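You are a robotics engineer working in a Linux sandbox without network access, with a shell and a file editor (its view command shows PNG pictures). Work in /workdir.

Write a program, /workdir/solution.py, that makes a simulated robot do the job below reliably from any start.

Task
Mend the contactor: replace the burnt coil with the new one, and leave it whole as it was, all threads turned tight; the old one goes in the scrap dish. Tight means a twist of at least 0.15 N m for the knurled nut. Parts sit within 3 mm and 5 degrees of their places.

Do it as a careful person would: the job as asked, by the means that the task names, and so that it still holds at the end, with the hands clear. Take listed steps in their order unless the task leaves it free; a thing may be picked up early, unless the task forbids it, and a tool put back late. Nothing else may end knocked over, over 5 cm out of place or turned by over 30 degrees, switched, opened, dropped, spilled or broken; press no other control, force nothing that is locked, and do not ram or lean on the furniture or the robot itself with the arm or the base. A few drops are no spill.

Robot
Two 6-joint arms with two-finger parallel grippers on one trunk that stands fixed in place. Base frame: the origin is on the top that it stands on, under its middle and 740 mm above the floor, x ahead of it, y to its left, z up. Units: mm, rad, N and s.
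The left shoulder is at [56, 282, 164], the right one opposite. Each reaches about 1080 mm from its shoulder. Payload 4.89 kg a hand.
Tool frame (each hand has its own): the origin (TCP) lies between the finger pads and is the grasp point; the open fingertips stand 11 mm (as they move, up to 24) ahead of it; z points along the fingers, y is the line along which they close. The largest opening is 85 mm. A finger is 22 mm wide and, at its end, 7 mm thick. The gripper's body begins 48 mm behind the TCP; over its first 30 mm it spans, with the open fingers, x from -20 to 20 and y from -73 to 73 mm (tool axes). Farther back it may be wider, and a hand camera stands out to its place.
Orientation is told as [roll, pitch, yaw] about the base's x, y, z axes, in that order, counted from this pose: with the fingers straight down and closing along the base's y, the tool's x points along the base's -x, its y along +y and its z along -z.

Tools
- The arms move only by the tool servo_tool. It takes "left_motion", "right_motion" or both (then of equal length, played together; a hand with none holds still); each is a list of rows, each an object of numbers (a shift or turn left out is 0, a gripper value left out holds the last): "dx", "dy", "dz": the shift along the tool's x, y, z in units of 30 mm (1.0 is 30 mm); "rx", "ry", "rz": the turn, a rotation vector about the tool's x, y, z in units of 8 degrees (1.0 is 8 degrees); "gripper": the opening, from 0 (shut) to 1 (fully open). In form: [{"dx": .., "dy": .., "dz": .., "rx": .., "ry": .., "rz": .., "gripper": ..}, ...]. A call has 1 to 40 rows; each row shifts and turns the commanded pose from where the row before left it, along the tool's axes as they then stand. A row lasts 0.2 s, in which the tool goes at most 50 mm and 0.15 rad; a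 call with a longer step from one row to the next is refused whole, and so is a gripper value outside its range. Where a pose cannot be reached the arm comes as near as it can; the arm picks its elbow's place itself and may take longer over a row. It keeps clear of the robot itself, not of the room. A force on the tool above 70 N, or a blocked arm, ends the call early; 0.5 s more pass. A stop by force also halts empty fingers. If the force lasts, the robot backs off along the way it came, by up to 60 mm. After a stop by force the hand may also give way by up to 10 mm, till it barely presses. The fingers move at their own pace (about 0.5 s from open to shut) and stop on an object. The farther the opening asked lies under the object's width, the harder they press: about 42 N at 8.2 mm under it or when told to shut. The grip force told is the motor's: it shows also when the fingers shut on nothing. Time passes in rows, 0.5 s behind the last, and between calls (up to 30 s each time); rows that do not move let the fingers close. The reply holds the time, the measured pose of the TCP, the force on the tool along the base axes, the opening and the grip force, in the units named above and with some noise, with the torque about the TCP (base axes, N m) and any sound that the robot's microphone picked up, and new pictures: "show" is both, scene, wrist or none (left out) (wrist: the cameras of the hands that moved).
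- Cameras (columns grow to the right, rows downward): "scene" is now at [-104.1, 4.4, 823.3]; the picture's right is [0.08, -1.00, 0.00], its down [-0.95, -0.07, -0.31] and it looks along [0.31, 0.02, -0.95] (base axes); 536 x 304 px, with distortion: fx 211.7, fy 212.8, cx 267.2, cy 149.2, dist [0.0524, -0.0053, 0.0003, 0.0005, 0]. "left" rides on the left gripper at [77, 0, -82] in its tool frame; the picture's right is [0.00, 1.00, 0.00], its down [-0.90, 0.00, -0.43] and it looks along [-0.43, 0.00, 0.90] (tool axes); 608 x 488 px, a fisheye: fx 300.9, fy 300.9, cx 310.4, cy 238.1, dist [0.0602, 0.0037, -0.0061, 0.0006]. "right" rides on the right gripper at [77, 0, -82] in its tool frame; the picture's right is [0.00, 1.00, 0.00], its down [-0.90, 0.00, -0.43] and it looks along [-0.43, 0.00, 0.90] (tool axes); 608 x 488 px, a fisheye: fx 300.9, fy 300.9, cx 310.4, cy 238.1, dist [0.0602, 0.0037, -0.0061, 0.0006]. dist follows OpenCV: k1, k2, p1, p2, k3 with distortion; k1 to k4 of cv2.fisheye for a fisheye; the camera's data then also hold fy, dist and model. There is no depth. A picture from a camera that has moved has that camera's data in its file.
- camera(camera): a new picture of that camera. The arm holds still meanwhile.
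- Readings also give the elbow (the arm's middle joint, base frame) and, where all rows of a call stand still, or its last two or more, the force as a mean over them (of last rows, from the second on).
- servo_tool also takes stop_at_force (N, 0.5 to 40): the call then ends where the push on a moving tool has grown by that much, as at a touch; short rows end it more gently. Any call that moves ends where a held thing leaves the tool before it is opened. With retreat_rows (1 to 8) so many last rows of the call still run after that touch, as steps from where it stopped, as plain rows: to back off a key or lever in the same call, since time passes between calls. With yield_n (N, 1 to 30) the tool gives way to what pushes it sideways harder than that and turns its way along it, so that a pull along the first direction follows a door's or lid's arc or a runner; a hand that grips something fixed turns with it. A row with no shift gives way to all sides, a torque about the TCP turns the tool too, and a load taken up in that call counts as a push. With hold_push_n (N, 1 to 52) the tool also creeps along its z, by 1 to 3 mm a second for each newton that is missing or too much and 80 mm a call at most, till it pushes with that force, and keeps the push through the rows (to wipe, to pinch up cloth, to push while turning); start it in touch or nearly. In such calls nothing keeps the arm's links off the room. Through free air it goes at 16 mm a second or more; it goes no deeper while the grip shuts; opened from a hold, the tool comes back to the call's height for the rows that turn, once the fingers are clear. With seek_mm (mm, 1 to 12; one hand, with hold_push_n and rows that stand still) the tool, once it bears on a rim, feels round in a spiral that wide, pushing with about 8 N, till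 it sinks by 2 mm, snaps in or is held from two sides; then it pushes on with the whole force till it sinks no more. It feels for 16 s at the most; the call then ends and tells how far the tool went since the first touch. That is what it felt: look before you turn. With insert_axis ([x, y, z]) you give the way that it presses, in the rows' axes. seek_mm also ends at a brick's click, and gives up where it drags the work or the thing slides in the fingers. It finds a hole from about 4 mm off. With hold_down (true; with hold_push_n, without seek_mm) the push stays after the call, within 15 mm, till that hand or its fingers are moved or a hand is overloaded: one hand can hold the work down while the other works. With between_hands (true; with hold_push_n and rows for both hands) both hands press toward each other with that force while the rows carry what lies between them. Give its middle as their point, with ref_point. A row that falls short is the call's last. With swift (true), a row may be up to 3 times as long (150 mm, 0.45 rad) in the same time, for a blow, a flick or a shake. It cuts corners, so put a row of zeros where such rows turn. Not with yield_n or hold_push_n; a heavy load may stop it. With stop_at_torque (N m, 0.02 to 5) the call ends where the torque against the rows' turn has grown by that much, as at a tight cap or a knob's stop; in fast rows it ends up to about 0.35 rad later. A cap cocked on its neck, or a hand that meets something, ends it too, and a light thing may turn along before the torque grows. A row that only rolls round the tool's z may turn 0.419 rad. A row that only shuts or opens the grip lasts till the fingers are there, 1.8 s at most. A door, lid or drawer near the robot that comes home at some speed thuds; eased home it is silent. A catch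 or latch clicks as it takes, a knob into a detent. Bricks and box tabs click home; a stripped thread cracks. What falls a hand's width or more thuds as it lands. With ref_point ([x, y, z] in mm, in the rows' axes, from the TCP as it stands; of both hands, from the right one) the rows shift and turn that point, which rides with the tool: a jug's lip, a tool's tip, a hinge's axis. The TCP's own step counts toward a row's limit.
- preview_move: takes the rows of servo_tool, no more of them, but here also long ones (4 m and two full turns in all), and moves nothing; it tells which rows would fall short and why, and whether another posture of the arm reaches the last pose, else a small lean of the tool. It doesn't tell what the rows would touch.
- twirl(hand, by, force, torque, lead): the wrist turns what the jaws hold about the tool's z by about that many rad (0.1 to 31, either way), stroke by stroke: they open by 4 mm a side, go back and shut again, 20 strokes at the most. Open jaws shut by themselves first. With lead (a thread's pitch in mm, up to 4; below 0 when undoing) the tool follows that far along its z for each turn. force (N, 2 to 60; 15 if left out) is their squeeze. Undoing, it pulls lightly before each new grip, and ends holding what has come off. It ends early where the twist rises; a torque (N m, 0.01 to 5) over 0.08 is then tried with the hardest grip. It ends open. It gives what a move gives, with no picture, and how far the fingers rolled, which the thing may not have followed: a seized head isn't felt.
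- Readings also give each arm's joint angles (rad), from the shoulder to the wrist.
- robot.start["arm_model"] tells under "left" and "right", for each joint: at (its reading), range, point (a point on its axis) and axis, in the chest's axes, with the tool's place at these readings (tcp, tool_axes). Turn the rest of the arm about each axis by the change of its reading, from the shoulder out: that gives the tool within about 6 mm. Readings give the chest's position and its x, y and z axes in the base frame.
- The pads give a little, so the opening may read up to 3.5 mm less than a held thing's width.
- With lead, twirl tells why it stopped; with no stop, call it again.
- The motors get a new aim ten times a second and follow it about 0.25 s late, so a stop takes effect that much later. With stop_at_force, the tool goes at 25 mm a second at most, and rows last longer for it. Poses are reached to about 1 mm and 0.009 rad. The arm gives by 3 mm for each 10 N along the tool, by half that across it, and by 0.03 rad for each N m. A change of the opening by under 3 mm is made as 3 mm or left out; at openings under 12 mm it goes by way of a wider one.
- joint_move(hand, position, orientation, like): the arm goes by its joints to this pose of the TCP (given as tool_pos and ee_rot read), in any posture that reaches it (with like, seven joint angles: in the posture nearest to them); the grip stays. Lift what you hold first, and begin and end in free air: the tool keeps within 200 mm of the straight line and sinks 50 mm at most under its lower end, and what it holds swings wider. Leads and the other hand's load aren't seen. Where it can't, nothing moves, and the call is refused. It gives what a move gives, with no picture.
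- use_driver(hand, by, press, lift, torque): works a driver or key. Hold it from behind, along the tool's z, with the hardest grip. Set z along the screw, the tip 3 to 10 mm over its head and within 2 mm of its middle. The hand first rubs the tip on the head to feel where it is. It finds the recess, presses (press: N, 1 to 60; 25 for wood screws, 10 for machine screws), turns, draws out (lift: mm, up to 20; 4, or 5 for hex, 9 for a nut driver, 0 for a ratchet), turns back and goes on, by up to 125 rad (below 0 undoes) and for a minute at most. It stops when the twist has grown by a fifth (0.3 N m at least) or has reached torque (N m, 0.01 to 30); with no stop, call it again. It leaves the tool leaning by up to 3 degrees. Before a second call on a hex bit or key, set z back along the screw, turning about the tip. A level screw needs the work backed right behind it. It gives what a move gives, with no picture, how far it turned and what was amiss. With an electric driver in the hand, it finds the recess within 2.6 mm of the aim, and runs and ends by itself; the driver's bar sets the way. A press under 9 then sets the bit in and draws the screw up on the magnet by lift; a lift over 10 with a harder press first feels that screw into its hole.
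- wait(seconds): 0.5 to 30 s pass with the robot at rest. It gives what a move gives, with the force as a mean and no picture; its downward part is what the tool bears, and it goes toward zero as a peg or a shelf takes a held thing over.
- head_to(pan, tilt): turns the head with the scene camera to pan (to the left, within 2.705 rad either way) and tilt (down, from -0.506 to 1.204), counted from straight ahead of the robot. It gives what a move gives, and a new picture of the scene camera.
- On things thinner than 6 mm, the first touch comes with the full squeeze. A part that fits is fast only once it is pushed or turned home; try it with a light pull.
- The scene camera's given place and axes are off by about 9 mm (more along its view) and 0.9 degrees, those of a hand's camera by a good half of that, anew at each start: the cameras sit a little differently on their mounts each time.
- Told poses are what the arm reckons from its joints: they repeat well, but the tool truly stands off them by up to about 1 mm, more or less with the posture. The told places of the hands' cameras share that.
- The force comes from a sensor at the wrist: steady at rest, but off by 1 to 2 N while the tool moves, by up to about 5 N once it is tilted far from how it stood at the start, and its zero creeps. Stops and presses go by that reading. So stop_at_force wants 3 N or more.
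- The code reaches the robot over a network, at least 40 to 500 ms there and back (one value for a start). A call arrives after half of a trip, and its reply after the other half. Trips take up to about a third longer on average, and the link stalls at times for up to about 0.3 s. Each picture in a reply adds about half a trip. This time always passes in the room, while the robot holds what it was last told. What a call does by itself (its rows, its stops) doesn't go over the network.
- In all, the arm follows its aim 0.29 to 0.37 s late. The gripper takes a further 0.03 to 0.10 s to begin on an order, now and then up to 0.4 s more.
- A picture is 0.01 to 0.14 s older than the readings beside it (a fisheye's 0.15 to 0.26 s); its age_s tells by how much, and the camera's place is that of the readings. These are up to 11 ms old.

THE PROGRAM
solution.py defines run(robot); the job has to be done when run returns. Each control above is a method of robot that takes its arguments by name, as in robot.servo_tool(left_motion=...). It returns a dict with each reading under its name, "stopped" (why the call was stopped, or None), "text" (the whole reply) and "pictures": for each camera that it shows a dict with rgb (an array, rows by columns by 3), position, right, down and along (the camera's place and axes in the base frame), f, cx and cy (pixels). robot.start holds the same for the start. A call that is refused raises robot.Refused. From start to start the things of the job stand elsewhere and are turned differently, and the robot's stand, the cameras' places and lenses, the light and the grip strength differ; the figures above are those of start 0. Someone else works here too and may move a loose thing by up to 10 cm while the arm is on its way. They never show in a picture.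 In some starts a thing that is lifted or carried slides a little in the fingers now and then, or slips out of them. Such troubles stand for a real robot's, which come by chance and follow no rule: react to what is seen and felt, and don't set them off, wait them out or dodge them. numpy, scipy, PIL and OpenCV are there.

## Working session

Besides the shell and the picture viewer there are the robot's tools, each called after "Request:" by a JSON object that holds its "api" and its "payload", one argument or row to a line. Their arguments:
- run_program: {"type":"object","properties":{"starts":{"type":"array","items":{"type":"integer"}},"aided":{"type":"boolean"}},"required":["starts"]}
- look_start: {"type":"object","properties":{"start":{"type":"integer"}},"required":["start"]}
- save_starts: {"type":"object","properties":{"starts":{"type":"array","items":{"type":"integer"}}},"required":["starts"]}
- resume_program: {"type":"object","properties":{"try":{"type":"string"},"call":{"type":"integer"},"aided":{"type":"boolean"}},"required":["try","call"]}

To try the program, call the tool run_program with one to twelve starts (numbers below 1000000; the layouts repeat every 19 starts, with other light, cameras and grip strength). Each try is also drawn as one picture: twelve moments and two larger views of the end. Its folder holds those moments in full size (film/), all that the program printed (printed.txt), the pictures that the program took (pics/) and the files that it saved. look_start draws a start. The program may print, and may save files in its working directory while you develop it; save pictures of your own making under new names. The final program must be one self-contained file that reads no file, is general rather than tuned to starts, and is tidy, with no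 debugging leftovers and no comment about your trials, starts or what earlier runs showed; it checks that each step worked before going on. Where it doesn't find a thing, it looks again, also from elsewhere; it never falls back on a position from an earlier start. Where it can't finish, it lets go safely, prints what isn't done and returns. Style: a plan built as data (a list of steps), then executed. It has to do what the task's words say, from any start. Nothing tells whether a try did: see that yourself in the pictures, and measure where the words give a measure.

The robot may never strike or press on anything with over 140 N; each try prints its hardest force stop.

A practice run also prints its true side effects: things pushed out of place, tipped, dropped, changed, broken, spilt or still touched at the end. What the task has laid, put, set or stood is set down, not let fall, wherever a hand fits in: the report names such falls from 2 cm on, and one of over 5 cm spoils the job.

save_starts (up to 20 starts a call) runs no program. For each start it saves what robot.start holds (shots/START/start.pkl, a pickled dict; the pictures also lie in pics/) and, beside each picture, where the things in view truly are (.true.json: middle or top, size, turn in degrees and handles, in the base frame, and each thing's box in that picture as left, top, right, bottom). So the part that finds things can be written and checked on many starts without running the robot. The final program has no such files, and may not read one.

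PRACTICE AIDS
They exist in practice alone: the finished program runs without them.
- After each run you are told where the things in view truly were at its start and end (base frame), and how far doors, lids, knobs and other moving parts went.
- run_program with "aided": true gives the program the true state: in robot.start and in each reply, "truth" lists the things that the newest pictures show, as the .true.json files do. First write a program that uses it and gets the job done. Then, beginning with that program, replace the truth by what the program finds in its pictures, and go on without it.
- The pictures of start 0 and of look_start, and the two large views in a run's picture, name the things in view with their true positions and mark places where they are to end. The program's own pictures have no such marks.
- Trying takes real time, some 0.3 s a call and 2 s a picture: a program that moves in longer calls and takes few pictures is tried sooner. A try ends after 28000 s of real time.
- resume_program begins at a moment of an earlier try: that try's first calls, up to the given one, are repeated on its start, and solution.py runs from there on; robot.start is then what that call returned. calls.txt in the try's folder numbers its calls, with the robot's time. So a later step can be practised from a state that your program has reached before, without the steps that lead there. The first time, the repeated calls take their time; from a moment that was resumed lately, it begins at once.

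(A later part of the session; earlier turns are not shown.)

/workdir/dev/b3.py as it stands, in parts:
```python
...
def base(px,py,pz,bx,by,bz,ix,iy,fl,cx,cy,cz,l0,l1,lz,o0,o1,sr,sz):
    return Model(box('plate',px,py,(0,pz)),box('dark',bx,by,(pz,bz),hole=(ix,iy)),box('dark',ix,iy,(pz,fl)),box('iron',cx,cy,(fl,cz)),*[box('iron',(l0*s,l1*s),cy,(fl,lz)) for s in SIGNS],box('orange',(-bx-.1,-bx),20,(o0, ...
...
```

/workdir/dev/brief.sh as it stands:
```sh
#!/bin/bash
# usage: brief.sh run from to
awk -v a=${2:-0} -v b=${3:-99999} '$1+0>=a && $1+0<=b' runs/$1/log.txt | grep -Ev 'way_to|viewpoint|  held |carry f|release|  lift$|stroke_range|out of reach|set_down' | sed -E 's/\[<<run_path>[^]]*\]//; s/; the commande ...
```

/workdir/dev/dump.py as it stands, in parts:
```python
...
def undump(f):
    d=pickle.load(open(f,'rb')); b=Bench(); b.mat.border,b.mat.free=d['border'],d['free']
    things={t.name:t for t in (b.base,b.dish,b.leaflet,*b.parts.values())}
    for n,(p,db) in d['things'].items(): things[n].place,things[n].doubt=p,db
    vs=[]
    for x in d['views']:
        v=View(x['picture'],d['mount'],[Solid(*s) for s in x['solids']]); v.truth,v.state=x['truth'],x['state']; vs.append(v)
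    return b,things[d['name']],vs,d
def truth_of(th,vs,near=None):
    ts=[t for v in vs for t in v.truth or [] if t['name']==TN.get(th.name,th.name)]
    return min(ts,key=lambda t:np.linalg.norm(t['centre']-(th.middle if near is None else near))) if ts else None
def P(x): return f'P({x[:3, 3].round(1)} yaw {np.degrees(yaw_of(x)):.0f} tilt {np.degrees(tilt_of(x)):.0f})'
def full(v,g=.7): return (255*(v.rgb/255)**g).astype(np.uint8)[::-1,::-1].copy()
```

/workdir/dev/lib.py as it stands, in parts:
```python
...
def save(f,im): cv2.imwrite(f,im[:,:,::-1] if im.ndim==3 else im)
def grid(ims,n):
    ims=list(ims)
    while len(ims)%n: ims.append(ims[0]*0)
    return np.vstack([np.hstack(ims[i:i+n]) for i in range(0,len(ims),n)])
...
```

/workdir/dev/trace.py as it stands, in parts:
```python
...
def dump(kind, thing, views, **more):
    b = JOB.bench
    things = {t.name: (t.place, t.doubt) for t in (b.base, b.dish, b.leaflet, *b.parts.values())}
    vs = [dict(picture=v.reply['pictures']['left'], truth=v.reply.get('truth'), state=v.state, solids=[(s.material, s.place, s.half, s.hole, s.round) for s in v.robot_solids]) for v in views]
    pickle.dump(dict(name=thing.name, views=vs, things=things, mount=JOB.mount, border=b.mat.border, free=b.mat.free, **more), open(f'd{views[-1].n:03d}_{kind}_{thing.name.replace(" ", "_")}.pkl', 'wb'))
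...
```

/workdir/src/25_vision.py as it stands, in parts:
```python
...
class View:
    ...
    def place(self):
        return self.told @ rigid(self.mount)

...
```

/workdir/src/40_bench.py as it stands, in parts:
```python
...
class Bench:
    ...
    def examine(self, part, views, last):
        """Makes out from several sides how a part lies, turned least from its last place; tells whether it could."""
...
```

Request:
{"api": "run_program", "payload": {
  "starts": [33,34,35,36,37,38,39,40,41,42],
  "aided": true
}}

```text
start 33: the program ran to its end; ended at 1145 s after 563 calls; force stops 0; side effects: none; picture: runs/023_start33/film.png
truly, at the start (base frame, mm): new coil middle [130.0, 24.0, 14.0], turned 46.0 degrees; contactor cover middle [310.0, 140.0, 55.0], turned -90.0 degrees; knurled nut middle [279.0, 159.0, 95.0], turned -90.0 degrees; knurled nut middle [341.0, 121.0, 95.0], turned -90.0 degrees; con scrap top [371.0, -70.0, 4.0], turned -135.0 degrees; contactor leaflet middle [593.0, 164.0, 133.0], turned -86.0 degrees; scrap dish middle [371.0, -70.0, 14.0], turned -135.0 degrees
truly, at the end (base frame, mm): contactor cover middle [310.0, 140.0, 55.0], turned -90.0 degrees; knurled nut middle [279.0, 159.0, 95.0], turned 7.0 degrees; knurled nut middle [341.0, 121.0, 95.0], turned -52.0 degrees; burnt coil middle [369.0, -69.0, 18.0], turned -90.0 degrees; con scrap top [371.0, -70.0, 4.0], turned -135.0 degrees; scrap dish middle [371.0, -70.0, 14.0], turned -135.0 degrees; contactor leaflet middle [593.0, 164.0, 133.0], turned -86.0 degrees
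139.3 DROPPED ('near nut', 0) [278. 160. 166.   2.  -0.]
139.3 !! lift Failure dropped on purpose near nut [278.5 159.8 166.2   2.2  -0. ] w 0.0
328.9 DROPPED ('far nut', 0) [340. 122. 167.   2.  -0.]
328.9 !! lift Failure dropped on purpose far nut [340.5 121.5 167.2   2.2  -0. ] w 0.0
545.3 DROPPED ('new coil', 1) [310. 142. 114.   0.  -0.]
545.3 !! carry Failure dropped on purpose new coil [309.6 141.5 114.    0.   -0. ] w 0.0
809.1 REJECT cover [v94] S(P([314.6 298.5   0. ] yaw 5 tilt 0) c0.01 e0.04) False P([310.8 317.4   0. ] yaw -0 tilt 0) err [-25.2  53.4 
The contactor is mended.
1145.4 end cpu 158 views 119 mount [ 0.63  1.7  -8.09  0.    0.01 -0.01]

start 34: the program ran to its end; ended at 1076 s after 542 calls; force stops 0; side effects: none; picture: runs/023_start34/film.png
truly, at the start (base frame, mm): new coil middle [4.0, 91.0, 14.0], turned 45.0 degrees; contactor cover middle [160.0, 90.0, 55.0], turned -90.0 degrees; knurled nut middle [129.0, 109.0, 95.0], turned -90.0 degrees; knurled nut middle [191.0, 71.0, 95.0], turned -90.0 degrees; con scrap top [169.0, -136.0, 4.0], turned 6.0 degrees; contactor leaflet middle [418.0, 76.0, 133.0], turned -90.0 degrees; scrap dish middle [169.0, -136.0, 14.0], turned 6.0 degrees
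truly, at the end (base frame, mm): contactor cover middle [160.0, 89.0, 55.0], turned -90.0 degrees; knurled nut middle [129.0, 109.0, 95.0], turned -92.0 degrees; knurled nut middle [191.0, 71.0, 95.0], turned 124.0 degrees; burnt coil middle [166.0, -135.0, 18.0], turned -120.0 degrees; con scrap top [169.0, -136.0, 4.0], turned 6.0 degrees; scrap dish middle [169.0, -136.0, 14.0], turned 6.0 degrees; contactor leaflet middle [418.0, 76.0, 133.0], turned -90.0 degrees
237.6 DROPPED ('far nut', 0) [192.  70. 166.   2.   0.]
237.6 !! lift Failure dropped on purpose far nut [191.5  70.  166.2   2.    0. ] w 0.0
514.5 DROPPED ('new coil', 1) [161.  89. 130.   0.  -0.]
514.5 !! carry Failure dropped on purpose new coil [160.7  88.8 130.    0.   -0. ] w 0.0
647.9 DROPPED ('cover', 1) [160.  89. 184.  -0.   0.]
647.9 !! insert Failure dropped on purpose cover [160.5  89.3 184.1  -0.    0. ] w 0.0
The contactor is mended.
1075.5 end cpu 183 views 113 mount [-1.95 -1.95 -5.63  0.    0.01  0.01]

start 35: the program ran to its end; ended at 2058 s after 949 calls; force stops 0; side effects: none; picture: runs/023_start35/film.png
truly, at the start (base frame, mm): new coil middle [197.0, 1.0, 14.0], turned 24.0 degrees; contactor cover middle [310.0, 140.0, 55.0], turned -90.0 degrees; knurled nut middle [279.0, 159.0, 95.0], turned -90.0 degrees; knurled nut middle [341.0, 121.0, 95.0], turned -90.0 degrees; con scrap top [326.0, -127.0, 4.0], turned 111.0 degrees; contactor leaflet middle [547.0, 208.0, 133.0], turned -93.0 degrees; scrap dish middle [326.0, -127.0, 14.0], turned 111.0 degrees
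truly, at the end (base frame, mm): contactor cover middle [310.0, 140.0, 55.0], turned -90.0 degrees; knurled nut middle [279.0, 159.0, 95.0], turned 108.0 degrees; knurled nut middle [341.0, 121.0, 95.0], turned -84.0 degrees; burnt coil middle [325.0, -127.0, 18.0], turned -90.0 degrees; con scrap top [326.0, -127.0, 4.0], turned 111.0 degrees; scrap dish middle [326.0, -127.0, 14.0], turned 111.0 degrees; contactor leaflet middle [547.0, 208.0, 133.0], turned -93.0 degrees
6 !! carry Failure dropped on purpose cover [308.6 139.5 186.2  -0.    0. ] w 0.0
602.8 !! grasp Failure there is no room for the fingers round the cover  [319.8 228.4 133.7  -1.6  -0. ] w 84.8
645.4 REJECT cover [v86 v87 v88] S(P([270.2 199.5  90. ] yaw -26 tilt 128) c0.84 e0.33) False P([279.4 169.   12. ] yaw -68 tilt 0) err 
689.3 !! grasp Failure there is no room for the fingers round the cover  [285.3 219.1 142.1  -1.6  -0.3] w 84.8
731.4 REJECT cover [v94 v95 v96] S(P([276.6 202.8  81. ] yaw -26 tilt 125) c1.04 e0.16) False P([274.8 158.6   0. ] yaw -70 tilt 0) err 
769.7 REJECT cover [v98 v99 v100] S(P([274.2 201.2  90.7] yaw -25 tilt 127) c0.87 e0.21) False P([285. 192.   0.] yaw 0 tilt 0) err [  4
804.6 !! grasp Failure there is no room for the fingers round the cover  [309.7 178.9 154.3  -1.6  -0.2] w 84.8
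844.5 !! grasp Failure there is no room for the fingers round the cover  [236.8 157.8 130.5   0.   -0.2] w 84.8
891.7 !! grasp Failure there is no room for the fingers round the cover  [292.7 169.7 149.    1.    0. ] w 84.8
933.3 REJECT cover [v113 v114 v115] S(P([267.8 198.8  84.8] yaw -24 tilt 127) c0.92 e0.18) False P([275.1 198.6  -6. ] yaw -163 tilt 0) 
976.8 !! grasp Failure there is no room for the fingers round the cover  [285.2 220.  142.6  -1.6  -0.2] w 84.8
1018.5 REJECT cover [v121 v122 v123] S(P([288.3 168.5  89.9] yaw 24 tilt 147) c0.99 e0.17) False P([278.7 165.9  12. ] yaw -68 tilt 0) er
1065.0 REJECT cover [v125 v126 v127] S(P([265.9 193.2  80. ] yaw -29 tilt 133) c0.93 e0.16) False P([291.6 177.3  30. ] yaw -61 tilt 0) e
1098.2 REJECT cover [v128 v129 v130] S(P([270.6 199.4  89.9] yaw -26 tilt 128) c0.83 e0.31) False P([309.7 140.6  24. ] yaw -0 tilt 0) er
1141.5 REJECT cover [v132 v133 v134] S(P([297.7 191.8  63.9] yaw -40 tilt 141) c0.50 e0.09) False P([296.4 205.5  -6. ] yaw -170 tilt 0) 
1291.2 !! carry Failure the arm did not get to [188.4 221.8  98.7  -3.1  -0.8] (None) cover [187.9 221.7  99.   -2.1  -0.2] w 56.9
1357.9 REJECT armature [v152 v153 v154] S(P([310.8 139.9  38. ] yaw 2 tilt 0) c0.24 e0.25) False P([308.5 145.7  25. ] yaw 2 tilt 0) 
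1415.7 REJECT armature [v156 v157 v158] S(P([ 62.2 224.9   0. ] yaw 75 tilt 0) c0.36 e0.12) False P([ 61.2 228.1   0. ] yaw -92 tilt 0) 
1784.4 DROPPED ('far nut', 1) [340. 121. 143.   0.   0.]
1784.4 !! lower Failure dropped on purpose far nut [340.1 121.  143.3   0.    0. ] w 0.0
The contactor is mended.
2058.2 end cpu 679 views 206 mount [ 0.02  1.67 -7.78 -0.   -0.    0.  ]

start 36: the program ran to its end; ended at 2275 s after 969 calls; force stops 0; side effects: none; picture: runs/023_start36/film.png
truly, at the start (base frame, mm): new coil middle [165.0, 180.0, 14.0], turned 38.0 degrees; contactor cover middle [260.0, 90.0, 55.0], turned -90.0 degrees; knurled nut middle [229.0, 109.0, 95.0], turned -90.0 degrees; knurled nut middle [291.0, 71.0, 95.0], turned -90.0 degrees; con scrap top [176.0, -125.0, 4.0], turned 176.0 degrees; contactor leaflet middle [490.0, 1.0, 133.0], turned -95.0 degrees
truly, at the end (base frame, mm): contactor cover middle [260.0, 89.0, 55.0], turned -90.0 degrees; knurled nut middle [229.0, 109.0, 95.0], turned 159.0 degrees; knurled nut middle [291.0, 71.0, 95.0], turned 92.0 degrees; burnt coil middle [174.0, -129.0, 18.0], turned -38.0 degrees; con scrap top [176.0, -125.0, 4.0], turned 176.0 degrees; scrap dish middle [176.0, -125.0, 14.0], turned 176.0 degrees; contactor leaflet middle [490.0, 1.0, 133.0], turned -95.0 degrees
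94 v95 v96] S(P([261.8 125.3  97.4] yaw 17 tilt 147) c1.12 e0.24) False P([266.5 103.2  61. ] yaw -161 tilt 90) err
909.3 REJECT cover [v98 v99 v100] S(P([259.  129.   94.5] yaw -167 tilt 154) c1.14 e0.16) False P([246.3 147.3  -6. ] yaw -166 tilt 0) e
952.3 REJECT cover [v102 v103 v104] S(P([259.6 125.7  96.1] yaw 16 tilt 147) c1.06 e0.30) False P([262.2 150.1  -6. ] yaw -174 tilt 0) e
997.6 REJECT cover [v106 v107 v108] S(P([262.3 126.   96.3] yaw -168 tilt 146) c1.08 e0.20) False P([215.6 146.1  43. ] yaw 101 tilt 90)
1043.4 REJECT cover [v110 v111 v112] S(P([261.  125.6  96.8] yaw 17 tilt 148) c1.16 e0.22) False P([242.6 131.7  30. ] yaw 107 tilt 0) er
1079.7 REJECT cover [v113 v114 v115] S(P([260.2 122.1  92. ] yaw 18 tilt 140) c1.10 e0.21) False P([259.8  90.   24. ] yaw -0 tilt 0) err
1128.2 REJECT cover [v117 v118 v119] S(P([261.4 127.5  96.6] yaw -163 tilt 147) c1.14 e0.24) False P([261.3 148.9   0. ] yaw -178 tilt 0)
1176.2 !! grasp Failure there is no room for the fingers round the cover  [251.6 155.5 167.1  -2.1  -0. ] w 85.1
1222.5 REJECT cover [v125 v126 v127] S(P([263.1 125.3  94.1] yaw -167 tilt 147) c1.19 e0.17) False P([234.1 130.4   0. ] yaw 20 tilt 0) e
1263.5 !! grasp Failure there is no room for the fingers round the cover  [287.5 133.7 142.7  -3.1  -0.3] w 85.1
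1307.0 REJECT cover [v133 v134 v135] S(P([231.3 139.6  93.2] yaw -116 tilt 138) c1.01 e0.14) False P([221.2 138.8  -6. ] yaw 17 tilt 0) e
1349.8 REJECT cover [v137 v138 v139] S(P([260.7 125.2  97.3] yaw -163 tilt 146) c1.06 e0.29) False P([241.2 130.9  30. ] yaw 107 tilt 0) 
1386.4 REJECT cover [v140 v141 v142] S(P([254.2 125.9  92.6] yaw -170 tilt 152) c1.05 e0.20) False P([259.8  90.   24. ] yaw -0 tilt 0) e
1430.6 REJECT cover [v144 v145 v146] S(P([260.4 123.7  93.7] yaw -160 tilt 148) c0.52 e0.14) False P([263.4 154.1  -6. ] yaw -180 tilt 0)
1517.1 REJECT armature [v152 v153 v154] S(P([137.2 219.2  -0. ] yaw -81 tilt 0) c0.42 e0.13) False P([130.7 216.6   0. ] yaw 85 tilt 0) e
1561.6 REJECT armature [v156 v157 v158] S(P([259.3  90.   38. ] yaw 5 tilt 0) c0.17 e0.26) False P([260.4  87.5  25. ] yaw 5 tilt 0) err 
1725.6 REJECT cover [v169 v170 v171] S(P([ 85.9 261.2  58.9] yaw -1 tilt 155) c0.88 e0.12) False P([146.5 217.4  40.1] yaw 0 tilt 90) err
1877.6 !! carry Failure the arm did not get to [ 45.5 177.3  94.2  -0.   -0.5] (None) cover [ 46.8 196.2  94.9  -0.9  -0. ] w 55.9
The contactor is mended.
2274.5 end cpu 777 views 212 mount [-2.16  3.02  0.95 -0.    0.    0.  ]

start 37: the program ran to its end; ended at 783 s after 365 calls; force stops 0; side effects: none; picture: runs/023_start37/film.png
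truly, at the start (base frame, mm): new coil middle [66.0, 158.0, 14.0], turned -40.0 degrees; contactor cover middle [210.0, 140.0, 55.0], turned -90.0 degrees; knurled nut middle [179.0, 159.0, 95.0], turned -90.0 degrees; knurled nut middle [241.0, 121.0, 95.0], turned -90.0 degrees; con scrap top [184.0, -65.0, 4.0], turned -64.0 degrees; contactor leaflet middle [497.0, 101.0, 133.0], turned -87.0 degrees
truly, at the end (base frame, mm): new coil middle [44.0, -184.0, 19.0], turned -113.0 degrees; armature middle [307.0, -4.0, 18.0], turned 90.0 degrees; contactor cover middle [275.0, 300.0, 31.0], turned 90.0 degrees; knurled nut middle [-28.0, 159.0, 9.0], turned 162.0 degrees; knurled nut middle [337.0, 72.0, 9.0], turned 167.0 degrees; burnt coil middle [184.0, -66.0, 18.0], turned -91.0 degrees; con scrap top [186.0, -70.0, 4.0], turned -66.0 degrees; scrap dish middle [186.0, -70.0, 14.0], turned -66.0 degrees
295.4 DROPPED ('cover', 0) [210. 140. 188.  -0.   0.]
295.4 !! lift Failure dropped on purpose cover [210.4 139.7 187.9  -0.    0. ] w 0.0
514.2 DROPPED ('new coil', 1) [211. 140. 129.   0.   0.]
514.2 !! carry Failure dropped on purpose new coil [210.7 140.  129.2   0.    0. ] w 0.0
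719.7 REJECT new coil [v64 v65 v66] S(P([245.1 192.5 161.1] yaw 1 tilt 165) c-0.14 e0.25) False P([210.5 139.9  16. ] yaw -0 tilt 0) err
753.9 !! way_to Failure there is no clear way to [ 554.4 -183.   171.1    1.6   -0.2]  [ 279.7 -220.1  369.    -0.     0.2] w 85.3
763.7 !! way_to Failure there is no clear way to [ 554.4 -162.9  232.7    1.6    0. ]  [ 279.7 -219.6  398.7   -0.     0.2] w 85.3
767.5 !! way_to Failure there is no clear way to [ 554.4 -162.9  232.7    1.6    0. ]  [ 279.8 -219.7  420.9   -0.     0.2] w 85.3
769.8 !! way_to Failure there is no clear way to [ 554.4 -162.9  232.7    1.6    0. ]  [ 279.8 -219.7  420.9   -0.     0.2] w 85.3
772.1 !! way_to Failure there is no clear way to [ 554.4 -162.9  232.7    1.6    0. ]  [ 279.8 -219.7  420.9   -0.     0.2] w 85.3
774.4 !! way_to Failure there is no clear way to [ 554.4 -162.9  232.7    1.6    0. ]  [ 279.8 -219.7  421.    -0.     0.2] w 85.3
776.6 !! way_to Failure there is no clear way to [ 554.4 -162.9  232.7    1.6    0. ]  [ 279.8 -219.7  420.9   -0.     0.2] w 85.3
778.8 !! way_to Failure there is no clear way to [ 554.4 -162.9  232.7    1.6    0. ]  [ 279.8 -219.7  420.9   -0.     0.2] w 85.3
781.1 !! way_to Failure there is no clear way to [ 554.4 -162.9  232.7    1.6    0. ]  [ 279.8 -219.7  420.9   -0.     0.2] w 85.3
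781.1 !! do Failure there is no clear way to [ 554.4 -162.9  232.7    1.6    0. ]  [ 279.8 -219.7  420.9   -0.     0.2] w 85.3
783.3 !! way_to Failure there is no clear way to [ 279.8 -219.7  450.9   -0.     0.2]  [ 279.8 -219.7  420.9   -0.     0.2] w 85.3
Stopped: there is no clear way to [ 554.4 -162.9  232.7    1.6    0. ]. Not done: put the new coil in; put the armature back; put the cover back; screw the near nut tight; screw the far nut tight; check that the burnt coil lies in the dish; take the hand away.
783.3 end cpu 152 views 68 mount [ 7.88  6.78  0.82  0.01  0.   -0.  ]

start 38: the program ran to its end; ended at 1117 s after 677 calls; force stops 0; side effects: none; picture: runs/023_start38/film.png
truly, at the start (base frame, mm): new coil middle [278.0, -18.0, 14.0], turned 99.0 degrees; contactor cover middle [160.0, 40.0, 55.0], turned -90.0 degrees; knurled nut middle [129.0, 59.0, 95.0], turned -90.0 degrees; knurled nut middle [191.0, 21.0, 95.0], turned -90.0 degrees; con scrap top [130.0, -149.0, 4.0], turned 156.0 degrees; contactor leaflet middle [434.0, 31.0, 133.0], turned -85.0 degrees
truly, at the end (base frame, mm): contactor cover middle [160.0, 40.0, 55.0], turned -90.0 degrees; knurled nut middle [129.0, 59.0, 95.0], turned -79.0 degrees; knurled nut middle [191.0, 21.0, 95.0], turned 44.0 degrees; burnt coil middle [130.0, -150.0, 18.0], turned -60.0 degrees; con scrap top [130.0, -149.0, 4.0], turned 156.0 degrees; scrap dish middle [130.0, -149.0, 14.0], turned 156.0 degrees; contactor leaflet middle [434.0, 31.0, 133.0], turned -85.0 degrees
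141.5 DROPPED ('near nut', 0) [204. 111. 165.   2.  -0.]
141.5 !! carry Failure dropped on purpose near nut [204.5 111.4 165.4   1.8  -0. ] w 0.0
654.5 !! carry Failure the held thing left the tool near nut [103.5 164.1  71.7  -1.9  -0.1] w 0.0
The contactor is mended.
1116.5 end cpu 145 views 121 mount [-4.44  0.66  5.3  -0.   -0.01  0.  ]

start 39: the program ran to its end; ended at 1227 s after 539 calls; force stops 0; side effects: none; picture: runs/023_start39/film.png
truly, at the start (base frame, mm): new coil middle [104.0, 15.0, 14.0], turned 96.0 degrees; contactor cover middle [260.0, -10.0, 55.0], turned -90.0 degrees; knurled nut middle [229.0, 9.0, 95.0], turned -90.0 degrees; knurled nut middle [291.0, -29.0, 95.0], turned -90.0 degrees; con scrap top [265.0, -249.0, 4.0], turned 116.0 degrees; contactor leaflet middle [498.0, -3.0, 133.0], turned -81.0 degrees
truly, at the end (base frame, mm): contactor cover middle [260.0, -10.0, 55.0], turned -90.0 degrees; knurled nut middle [229.0, 9.0, 95.0], turned 12.0 degrees; knurled nut middle [291.0, -29.0, 95.0], turned 0.0 degrees; burnt coil middle [265.0, -250.0, 18.0], turned 120.0 degrees; con scrap top [265.0, -249.0, 4.0], turned 116.0 degrees; scrap dish middle [265.0, -249.0, 14.0], turned 116.0 degrees; contactor leaflet middle [498.0, -3.0, 133.0], turned -81.0 degrees
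402.7 REJECT armature [v50] S(P([111.8 -70.4   0. ] yaw 6 tilt 0) c-1.09 e0.00) False P([118.2 -90.7   0. ] yaw -0 tilt 0) err [67.2 45.
484.9 DROPPED ('armature', 1) [262. -11.  98.   0.  -0.]
484.9 !! lower Failure dropped on purpose armature [261.5 -10.8  98.1   0.   -0. ] w 0.0
512.9 REJECT armature [v63 v64 v65] S(P([262.5  -9.1  38. ] yaw -1 tilt 0) c0.27 e0.27) False P([258.7  -9.3  43. ] yaw -1 tilt 0) err [
560.9 REJECT armature [v67 v68 v69] S(P([262.3  -9.1  38. ] yaw -1 tilt 0) c0.22 e0.28) False P([263.1 -14.9  25. ] yaw 178 tilt 0) err 
594.3 REJECT armature [v70 v71 v72] S(P([262.6  -9.   38. ] yaw -0 tilt 0) c0.26 e0.26) False P([261.6 -10.4  38. ] yaw -0 tilt 0) err [
641.8 REJECT armature [v74 v75 v76] S(P([262.6  -9.2  38. ] yaw -0 tilt 0) c0.25 e0.28) False P([263.5  -8.7  25. ] yaw 2 tilt 0) err [ 
690.5 REJECT armature [v78 v79 v80] S(P([262.6  -9.1  38. ] yaw -1 tilt 0) c0.21 e0.28) False P([263.7  -3.8  25. ] yaw -0 tilt 0) err [
739.0 REJECT armature [v82 v83 v84] S(P([262.3  -9.2  38. ] yaw -0 tilt 0) c0.24 e0.27) False P([262.4 -17.1  25. ] yaw 179 tilt 0) err 
The contactor is mended.
1227.2 end cpu 271 views 127 mount [ 5.   -0.84 -5.51  0.    0.    0.  ]

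start 40: the program ran to its end; ended at 928 s after 415 calls; force stops 0; side effects: none; picture: runs/023_start40/film.png
truly, at the start (base frame, mm): new coil middle [66.0, 117.0, 14.0], turned -18.0 degrees; contactor cover middle [160.0, 40.0, 55.0], turned -90.0 degrees; knurled nut middle [129.0, 59.0, 95.0], turned -90.0 degrees; knurled nut middle [191.0, 21.0, 95.0], turned -90.0 degrees; con scrap top [105.0, -154.0, 4.0], turned -46.0 degrees; contactor leaflet middle [373.0, 161.0, 133.0], turned -99.0 degrees
truly, at the end (base frame, mm): contactor cover middle [160.0, 40.0, 55.0], turned -90.0 degrees; knurled nut middle [129.0, 59.0, 95.0], turned -35.0 degrees; knurled nut middle [191.0, 21.0, 95.0], turned 139.0 degrees; burnt coil middle [105.0, -154.0, 18.0], turned -90.0 degrees; con scrap top [105.0, -154.0, 4.0], turned -46.0 degrees; scrap dish middle [105.0, -154.0, 14.0], turned -46.0 degrees; contactor leaflet middle [373.0, 161.0, 133.0], turned -99.0 degrees
515.4 DROPPED ('near nut', 1) [128.  59. 146.   0.   0.]
515.4 !! lower Failure dropped on purpose near nut [128.5  59.3 145.6   0.    0. ] w 0.0
The contactor is mended.
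928.0 end cpu 77 views 96 mount [ 0.27 -3.4   8.1   0.    0.    0.  ]

start 41: the program ran to its end; ended at 862 s after 431 calls; force stops 0; side effects: none; picture: runs/023_start41/film.png
truly, at the start (base frame, mm): new coil middle [156.0, -18.0, 14.0], turned -32.0 degrees; contactor cover middle [260.0, 90.0, 55.0], turned -90.0 degrees; knurled nut middle [229.0, 109.0, 95.0], turned -90.0 degrees; knurled nut middle [291.0, 71.0, 95.0], turned -90.0 degrees; con scrap top [290.0, -67.0, 4.0], turned -119.0 degrees; contactor leaflet middle [533.0, 115.0, 133.0], turned -92.0 degrees; scrap dish middle [290.0, -67.0, 14.0], turned -119.0 degrees
truly, at the end (base frame, mm): contactor cover middle [260.0, 90.0, 55.0], turned -90.0 degrees; knurled nut middle [229.0, 109.0, 95.0], turned -33.0 degrees; knurled nut middle [291.0, 71.0, 95.0], turned 57.0 degrees; burnt coil middle [290.0, -68.0, 18.0], turned -90.0 degrees; con scrap top [290.0, -67.0, 4.0], turned -119.0 degrees; scrap dish middle [290.0, -67.0, 14.0], turned -119.0 degrees; contactor leaflet middle [533.0, 115.0, 133.0], turned -92.0 degrees
136.7 DROPPED ('near nut', 0) [297. 161. 167.   1.  -0.]
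136.7 !! carry Failure dropped on purpose near nut [296.7 160.7 166.7   0.9  -0. ] w 0.0
405.2 DROPPED ('burnt coil', 0) [260.  91. 116.  -0.  -0.]
405.2 !! lift Failure dropped on purpose burnt coil [260.   91.3 116.3  -0.   -0. ] w 0.0
The contactor is mended.
861.9 end cpu 106 views 92 mount [ 1.58  1.01 -4.62  0.    0.   -0.01]

start 42: the program ran to its end; ended at 1279 s after 608 calls; force stops 0; side effects: none; picture: runs/023_start42/film.png
truly, at the start (base frame, mm): new coil middle [178.0, -120.0, 14.0], turned -160.0 degrees; contactor cover middle [260.0, -10.0, 55.0], turned -90.0 degrees; knurled nut middle [229.0, 9.0, 95.0], turned -90.0 degrees; knurled nut middle [291.0, -29.0, 95.0], turned -90.0 degrees; con scrap top [340.0, -178.0, 4.0], turned -106.0 degrees; contactor leaflet middle [554.0, -112.0, 133.0], turned -91.0 degrees; scrap dish middle [340.0, -178.0, 14.0], turned -106.0 degrees
truly, at the end (base frame, mm): contactor cover middle [260.0, -10.0, 55.0], turned -90.0 degrees; knurled nut middle [229.0, 9.0, 95.0], turned 147.0 degrees; knurled nut middle [291.0, -29.0, 95.0], turned 20.0 degrees; burnt coil middle [339.0, -179.0, 18.0], turned -90.0 degrees; con scrap top [340.0, -178.0, 4.0], turned -106.0 degrees; scrap dish middle [340.0, -178.0, 14.0], turned -106.0 degrees; contactor leaflet middle [554.0, -112.0, 133.0], turned -91.0 degrees
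293.1 DROPPED ('armature', 0) [182.  -9. 134.  -0.  -0.]
293.1 !! carry Failure dropped on purpose armature [181.9  -8.7 134.2  -0.   -0. ] w 0.0
398.2 !! carry Failure the held thing left the tool new coil [ 127.8 -119.3   67.6    1.    -0. ] w 0.0
638.6 DROPPED ('armature', 1) [254. -48. 118.  -0.   0.]
638.6 !! carry Failure dropped on purpose armature [254.4 -47.6 118.4  -0.    0. ] w 0.0
889.9 DROPPED ('near nut', 1) [229.   9. 143.  -0.   0.]
889.9 !! lower Failure dropped on purpose near nut [229.4   8.6 143.3  -0.    0. ] w 0.0
The contactor is mended.
1278.6 end cpu 226 views 124 mount [-4.74  1.26 -4.52 -0.   -0.01 -0.01]
```

```bash
cd /workdir && ls runs | tail -11 && dev/brief.sh 023_start37 505 770 | cut -c1-230
```

```text
022_start30
023_start33
023_start34
023_start35
023_start36
023_start37
023_start38
023_start39
023_start40
023_start41
023_start42
 514.2 DROPPED ('new coil', 1) [211. 140. 129. 0. 0.]
 514.2 !! carry Failure dropped on purpose new coil [210.7 140. 129.2 0. 0. ] w 0.0
 514.2 recover new coil
 521.3 scan new coil [v52] [217.38 147.02 0. ] 260 -> [S(P([145.5 14.4 0. ] yaw -115 tilt 0) c0.96 e0.39) S(P([145.5 14.3 0. ] yaw 65 tilt 0) c0.95 e0.40) S(P([142.8 13.5 0. ] yaw 155 tilt 0
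 521.3 examine new coil P([145.5 14.4 0. ] yaw -115 tilt 0) P([210.9 139.6 0.2] yaw -0 tilt 1)
 542.7 sight_freely new coil [145.54 14.35 14. ] -> S(P([146.1 14.1 28.2] yaw 64 tilt 180) c0.91 e0.40)
 542.7 accept new coil [v53 v54 v55] S(P([146.1 14.1 28. ] yaw -116 tilt 180) c0.91 e0.39) False P([146.1 14.1 28. ] yaw -116 tilt 180) err [0.1 0.1 0. ] true tilt 180 yaw 245.0
 542.7 take new coil
 542.7 grasp new coil P([146.1 14.1 28. ] yaw -116 tilt 180) True -> Grasp([146.12 14.11 21.48 -1.05 0. ] open 73 w 57 swing 0.00 False)
 565.4 accept new coil [v56] S(P([146.1 14.2 28. ] yaw -116 tilt 180) c1.00 e0.38) True P([146.1 14.2 28. ] yaw -116 tilt 180) err [0.1 0.2 0. ] true tilt 180 yaw 245.0
 573.4 lower 21.48 21.48 -> -0.08
 578.2 put_aside 0.00
 578.2 free_spot new coil P([ 0. 0. -6.5] yaw -124 tilt 0) 0.00 [146.05 14.26 57.48] -> [ 82.05 -177.74 21.48 0. 0. ]
 592.2 lower 21.48 22.90 -> 3.92
 599.6 scan new coil [v57] [ 93.74 -169.23 0. ] 260 -> [S(P([ 82.7 -178.6 0. ] yaw -57 tilt 0) c0.96 e0.40) S(P([ 82.7 -178.6 0. ] yaw 123 tilt 0) c0.94 e0.40) S(P([ 79.9 -178.1 0. ] yaw 33 
 599.6 examine new coil P([ 82.7 -178.6 0. ] yaw -57 tilt 0) P([ 82.7 -178. 28. ] yaw -56 tilt 180)
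 620.8 sight_freely new coil [ 82.69 -178.64 14. ] -> S(P([ 82.6 -178. 28.3] yaw -57 tilt 179) c0.99 e0.45)
 620.8 accept new coil [v58 v59 v60] S(P([ 82.6 -177.9 28. ] yaw -57 tilt 180) c0.98 e0.45) False P([ 82.6 -177.9 28. ] yaw -57 tilt 180) 
 620.8 take new coil
 620.8 grasp new coil P([ 82.6 -177.9 28. ] yaw -57 tilt 180) True -> Grasp([ 77.87 -181.02 23.6 -2.56 1.1 ] open 62 w 46 swing -1.57 False)
 640.9 accept new coil [v61] S(P([ 81.9 -178.5 28. ] yaw -57 tilt 180) c0.96 e0.39) True P([ 81.9 -178.5 28. ] yaw -57 tilt 180) 
 649.1 lower 23.60 23.60 -> 0.10
 653.6 put_aside -1.57
 653.6 free_spot new coil P([6.5 0. 3. ] yaw 90 tilt 63) -0.47 [ 77.37 -181.71 59.6 ] -> [ 54.96 -181.71 24.63 -3.14 -0.47]
 673.4 lower 24.63 27.48 -> 3.47
 681.0 scan new coil [v62] [ 30.48 -189.65 0. ] 260 -> [S(P([259. 147.6 25. ] yaw 124 tilt 90) c0.09 e0.05) S(P([268.7 143.3 25. ] yaw -176 tilt 90) c0.10 e0.04) S(P([270.7 140.6 25. ] yaw -
 693.9 scan new coil [v63] [316.24 157.58 0. ] 260 -> [S(P([501.5 -17. 23. ] yaw 29 tilt 90) c0.00 e0.00) S(P([423.3 338.8 0. ] yaw 57 tilt 0) c0.00 e0.00) S(P([423.3 338.8 0. ] yaw 86 tilt 
 693.9 examine new coil P([210.5 139.9 16. ] yaw -0 tilt 0) P([ 59.2 -181.9 19. ] yaw -90 tilt 90)
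 719.7 sight_freely new coil [210.53 139.87 30. ] -> S(P([245.1 192.5 161.1] yaw -179 tilt 165) c-0.14 e0.25)
 719.7 REJECT new coil [v64 v65 v66] S(P([245.1 192.5 161.1] yaw 1 tilt 165) c-0.14 e0.25) False P([210.5 139.9 16. ] yaw -0 tilt 0) err [166.5 323.9 11. ] true tilt 90 yaw -23.0
 745.4 scan new coil [v67] [315.24 -32.55 0. ] 260 -> [S(P([ 457.1 -100.9 23. ] yaw -5 tilt 90) c0.02 e0.00) S(P([ 427.8 -101.2 19. ] yaw 88 tilt 90) c0.01 e0.00) S(P([427.5 -97.1 23. ] yaw 
 753.9 scan new coil [v68] [ 340.04 -212.55 0. ] 260 -> [S(P([554.4 -96.8 0. ] yaw 106 tilt 0) c0.44 e0.06) S(P([552. -96.9 0. ] yaw 107 tilt 0) c0.44 e0.06) S(P([546.2 -97.5 0. ] yaw 109 ti
 753.9 examine new coil P([554.4 -96.8 0. ] yaw 106 tilt 0) P([ 59.2 -181.9 19. ] yaw -90 tilt 90)
 753.9 recover new coil
 763.7 recover new coil
 767.5 recover new coil
 769.8 recover new coil
```

```bash
cd /workdir && for s in 35 36 39; do echo "== $s"; grep -E "accept|REJECT|!!|DROPPED" runs/023_start$s/log.txt | grep -E "v[0-9]+ v|!!|DROPPED" | sed -E 's/\) (False|True) P\([^)]*\)/)/; s/ +/ /g; s/\[v[0-9]+ v[0-9]+ (v[0-9]+)\]/\1/' | cut -c1-150 | grep -v "no room" | awk 'NR<=4 || NR>11' | head -22; done
```

```text
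== 35
 391.8 DROPPED ('armature', 1) [309. 141. 118. -0. 0.]
 391.8 !! carry Failure dropped on purpose armature [309.2 140.7 117.7 -0. 0. ] w 0.0
 417.9 accept armature v59 S(P([309.3 141.4 37.1] yaw 3 tilt 2) c0.48 e0.31) err [-0.4 1. -0.9] true tilt 0 yaw 3.0
 506.5 accept new coil v70 S(P([310.1 141.3 16. ] yaw 1 tilt 0) c0.83 e0.33) err [0.1 0.3 0. ] true tilt 0 yaw 1.0
 804.6 accept cover v103 S(P([270.3 199.3 89.8] yaw -26 tilt 128) c1.00 e0.39) err [ 0. 0.3 -0.2] true tilt 52 yaw -48.0
 844.5 accept cover v107 S(P([270.3 199.5 89.9] yaw -26 tilt 128) c1.02 e0.35) err [ 0.2 0.5 -0.1] true tilt 52 yaw -48.0
 891.7 accept cover v111 S(P([270.4 199.4 89.8] yaw -26 tilt 128) c1.12 e0.40) err [ 0.2 0.3 -0.2] true tilt 52 yaw -48.0
 933.3 REJECT cover v115 S(P([267.8 198.8 84.8] yaw -24 tilt 127) c0.92 e0.18) err [ -5.9 21.6 -46. ] true tilt 52 yaw -48.0
 976.8 accept cover v119 S(P([270.4 199.3 89.8] yaw -26 tilt 128) c0.89 e0.37) err [ 0.3 0.3 -0.1] true tilt 52 yaw -48.0
1018.5 REJECT cover v123 S(P([288.3 168.5 89.9] yaw 24 tilt 147) c0.99 e0.17) err [ -2.3 -11.1 -28. ] true tilt 52 yaw -48.0
1065.0 REJECT cover v127 S(P([265.9 193.2 80. ] yaw -29 tilt 133) c0.93 e0.16) err [ 10.6 0.3 -10. ] true tilt 52 yaw -48.0
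1098.2 REJECT cover v130 S(P([270.6 199.4 89.9] yaw -26 tilt 128) c0.83 e0.31) err [ 28.7 -36.4 -16. ] true tilt 52 yaw -48.0
1141.5 REJECT cover v134 S(P([297.7 191.8 63.9] yaw -40 tilt 141) c0.50 e0.09) err [121.4 -21.5 -6. ] true tilt 180 yaw -22.0
1198.5 accept cover v141 S(P([174.4 227.5 62.2] yaw -22 tilt 180) c1.67 e0.43) err [-0.7 0.6 0.2] true tilt 180 yaw -22.0
1235.8 accept armature v145 S(P([310.6 140. 38. ] yaw 2 tilt 0) c0.39 e0.27) err [-0.4 1. 0. ] true tilt 0 yaw 3.0
1291.2 !! carry Failure the arm did not get to [188.4 221.8 98.7 -3.1 -0.8] (None) cover [187.9 221.7 99. -2.1 -0.2] w 56.9
1324.6 accept cover v150 S(P([ 83.1 223.1 61.2] yaw 0 tilt 180) c1.37 e0.54) 
1357.9 REJECT armature v154 S(P([310.8 139.9 38. ] yaw 2 tilt 0) c0.24 e0.25) 
1415.7 REJECT armature v158 S(P([ 62.2 224.9 0. ] yaw 75 tilt 0) c0.36 e0.12) 
1444.2 accept armature v161 S(P([310.7 139.6 38. ] yaw 2 tilt 0) c0.43 e0.27) 
1527.0 accept cover v166 S(P([ 34.4 191.9 40. ] yaw 0 tilt 90) c1.26 e0.52) err [0.5 1. 0.1] true tilt 90 yaw 0.0
1585.3 accept cover v171 S(P([ 75.8 176.6 0. ] yaw -0 tilt 0) c1.42 e0.68) err [-0.2 0.6 0. ] true tilt 0 yaw 0.0
== 36
 300.0 DROPPED ('armature', 0) [259. 90. 120. 0. -0.]
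 300.0 !! lift Failure dropped on purpose armature [259. 89.7 119.6 0. -0. ] w 0.0
 324.9 accept armature v32 S(P([259.8 89.7 38. ] yaw -0 tilt 0) c0.44 e0.27) err [-0.2 -0.3 0. ] true tilt 0 yaw 0.0
 411.4 DROPPED ('burnt coil', 0) [254. -20. 115. 0. 0.]
 769.3 REJECT cover v88 S(P([257. 123.1 95.7] yaw 22 tilt 153) c1.15 e0.17) err [ 12.8 16.5 -41. ] true tilt 63 yaw 50.0
 818.3 REJECT cover v92 S(P([246. 158.2 76.7] yaw 17 tilt 122) c1.11 e0.20) err [ -0.5 30.1 -29. ] true tilt 63 yaw 50.0
 865.8 REJECT cover v96 S(P([261.8 125.3 97.4] yaw 17 tilt 147) c1.12 e0.24) err [ 7.2 -0.5 -11. ] true tilt 63 yaw 50.0
 909.3 REJECT cover v100 S(P([259. 129. 94.5] yaw -167 tilt 154) c1.14 e0.16) err [ -2.7 14.3 -47. ] true tilt 63 yaw 50.0
 952.3 REJECT cover v104 S(P([259.6 125.7 96.1] yaw 16 tilt 147) c1.06 e0.30) err [ 13.2 17.1 -47. ] true tilt 63 yaw 50.0
 997.6 REJECT cover v108 S(P([262.3 126. 96.3] yaw -168 tilt 146) c1.08 e0.20) err [-27.7 -17.5 -29. ] true tilt 63 yaw 50.0
1043.4 REJECT cover v112 S(P([261. 125.6 96.8] yaw 17 tilt 148) c1.16 e0.22) err [ -6.4 -1.3 -11. ] true tilt 63 yaw 50.0
1079.7 REJECT cover v115 S(P([260.2 122.1 92. ] yaw 18 tilt 140) c1.10 e0.21) err [ 10.8 -43. -17. ] true tilt 63 yaw 50.0
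1128.2 REJECT cover v119 S(P([261.4 127.5 96.6] yaw -163 tilt 147) c1.14 e0.24) err [ 12.3 15.9 -41. ] true tilt 63 yaw 50.0
1176.2 accept cover v123 S(P([246. 161. 86.2] yaw 17 tilt 117) c1.18 e0.51) err [-0.1 0.6 -0. ] true tilt 63 yaw 50.0
1222.5 REJECT cover v127 S(P([263.1 125.3 94.1] yaw -167 tilt 147) c1.19 e0.17) err [-14.9 -2.6 -41. ] true tilt 63 yaw 50.0
1263.5 accept cover v131 S(P([246.1 160.8 86.1] yaw -163 tilt 118) c1.15 e0.49) err [ 0. 0.4 -0.3] true tilt 63 yaw 50.0
1307.0 REJECT cover v135 S(P([231.3 139.6 93.2] yaw -116 tilt 138) c1.01 e0.14) err [-27.8 5.8 -47. ] true tilt 63 yaw 50.0
1349.8 REJECT cover v139 S(P([260.7 125.2 97.3] yaw -163 tilt 146) c1.06 e0.29) err [ -7.8 -2.1 -11. ] true tilt 63 yaw 50.0
1386.4 REJECT cover v142 S(P([254.2 125.9 92.6] yaw -170 tilt 152) c1.05 e0.20) err [ 10.8 -43. -17. ] true tilt 63 yaw 50.0
1430.6 REJECT cover v146 S(P([260.4 123.7 93.7] yaw -160 tilt 148) c0.52 e0.14) err [104.4 -69.9 -6. ] true tilt 180 yaw 208.0
1479.1 accept cover v150 S(P([158.7 223.9 61.6] yaw -152 tilt 180) c1.60 e0.55) err [-0.5 -0.1 -0.5] true tilt 180 yaw 208.0
1517.1 REJECT armature v154 S(P([137.2 219.2 -0. ] yaw -81 tilt 0) c0.42 e0.13) err [-128.3 126.6 -38. ] true tilt 0 yaw 6.0
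== 39
 425.0 accept armature v54 S(P([ 52.2 -136.8 0. ] yaw 4 tilt 0) c0.85 e0.19) err [ 1.2 -0.8 0. ] true tilt 0 yaw 5.0
 484.9 DROPPED ('armature', 1) [262. -11. 98. 0. -0.]
 484.9 !! lower Failure dropped on purpose armature [261.5 -10.8 98.1 0. -0. ] w 0.0
 512.9 REJECT armature v65 S(P([262.5 -9.1 38. ] yaw -1 tilt 0) c0.27 e0.27) err [-2.3 -0.3 5. ] true tilt 0 yaw -1.0
```

```bash
cd /workdir && cat > dev/u6.py <<'EOF'
exec(open('/workdir/dev/dump.py').read())
b,th,vs,d=undump('runs/023_start37/d062_scan_new_coil.pkl'); ims=[full(vs[0])]; print(b.mat.border.round(2)[::3], truth_of(th,vs))
b,th,vs,d=undump('runs/023_start35/d103_examine_cover.pkl'); ims+=[full(v) for v in vs[:2]]
b,th,vs,d=undump('runs/023_start36/d123_examine_cover.pkl'); ims+=[full(v) for v in vs]
save('tmp/a.png',grid(ims,3))
for f in ('runs/023_start35/d107_examine_cover.pkl','runs/023_start36/d131_examine_cover.pkl'):
    b,th,vs,d=undump(f); t0=time.time(); print(b.examine(th,vs,d['args'][0]),P(th.place),th.place[2,:3],th.middle,b.base.place[:2,3],time.time()-t0)
EOF
OMP_NUM_THREADS=1 python dev/u6.py; grep -c "" /dev/null; for r in 014 018 020 021 023; do grep -H "left the tool\|slipped out" runs/${r}_start*/log.txt | sed -E 's/runs.//; s/.log.txt: */ /; s/ +/ /g; s/Failure the held thing left the tool//' | cut -c1-110; done
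```

```text
[[   1.     -0.01 -619.61]
 [  -1.      0.1  -214.93]
 [  -0.32   -0.95 -528.1 ]
 [  -0.     -1.   -520.  ]
 [  -0.72    0.69 -471.05]
 [   0.01    1.   -793.57]] {'name': 'new coil', 'centre': [44.0, -184.0, 19.0], 'size': [38.0, 46.0, 28.0], 'yaw': -113.0, 'tilt': 90, 'foot_top_z': [0.0, 38.0]}
True P([270.3 199.5  89.9] yaw -26 tilt 128) [ 0.71  0.34 -0.61] [281.21 177.48  70.91] [309.73 140.58] 19.05794405937195
True P([246.1 160.8  86.1] yaw -163 tilt 118) [ 0.35 -0.81 -0.46] [249.04 133.42  71.74] [259.79  89.96] 17.81140685081482
0
018_start1 328.2 !! lift Failure stopped in row 4 (left hand): the held thing left the tool; the commanded pos
018_start10 385.3 !! carry Failure stopped in row 5 (left hand): the held thing left the tool; the commanded p
018_start6 398.0 !! carry Failure stopped in row 4 (left hand): the held thing left the tool; the commanded po
018_start8 312.0 !! lift Failure stopped in row 4 (left hand): the held thing left the tool; the commanded pos
020_start15 284.9 !! carry Failure stopped in row 6 (left hand): the held thing left the tool; the commanded p
020_start15 519.7 !! lift Failure stopped in row 4 (left hand): the held thing left the tool; the commanded po
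020_start15 521.6 !! recover Failure stopped in row 2 (left hand): the held thing left the tool; the commanded
020_start17 314.2 !! lower Failure stopped in row 5 (left hand): the held thing left the tool; the commanded p
020_start17 421.5 !! carry Failure stopped in row 4 (left hand): the held thing left the tool; the commanded p
020_start17 480.7 !! carry Failure stopped in row 4 (left hand): the held thing left the tool; the commanded p
020_start18 538.1 !! carry Failure stopped in row 5 (left hand): the held thing left the tool; the commanded p
020_start21 307.9 !! carry Failure stopped in row 7 (left hand): the held thing left the tool; the commanded p
020_start21 1033.3 !! carry Failure stopped in row 1 (left hand): the held thing left the tool; the commanded 
020_start21 1208.8 !! carry Failure stopped in row 7 (left hand): the held thing left the tool; the commanded 
020_start21 1310.8 !! carry Failure stopped in row 7 (left hand): the held thing left the tool; the commanded 
020_start22 291.9 !! carry Failure stopped in row 4 (left hand): the held thing left the tool; the commanded p
021_start23 458.9 !! lift  armature [131.8 101.2 70.5 -0. 0. ] w 0.0
023_start38 654.5 !! carry  near nut [103.5 164.1 71.7 -1.9 -0.1] w 0.0
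023_start42 398.2 !! carry  new coil [ 127.8 -119.3 67.6 1. -0. ] w 0.0
```

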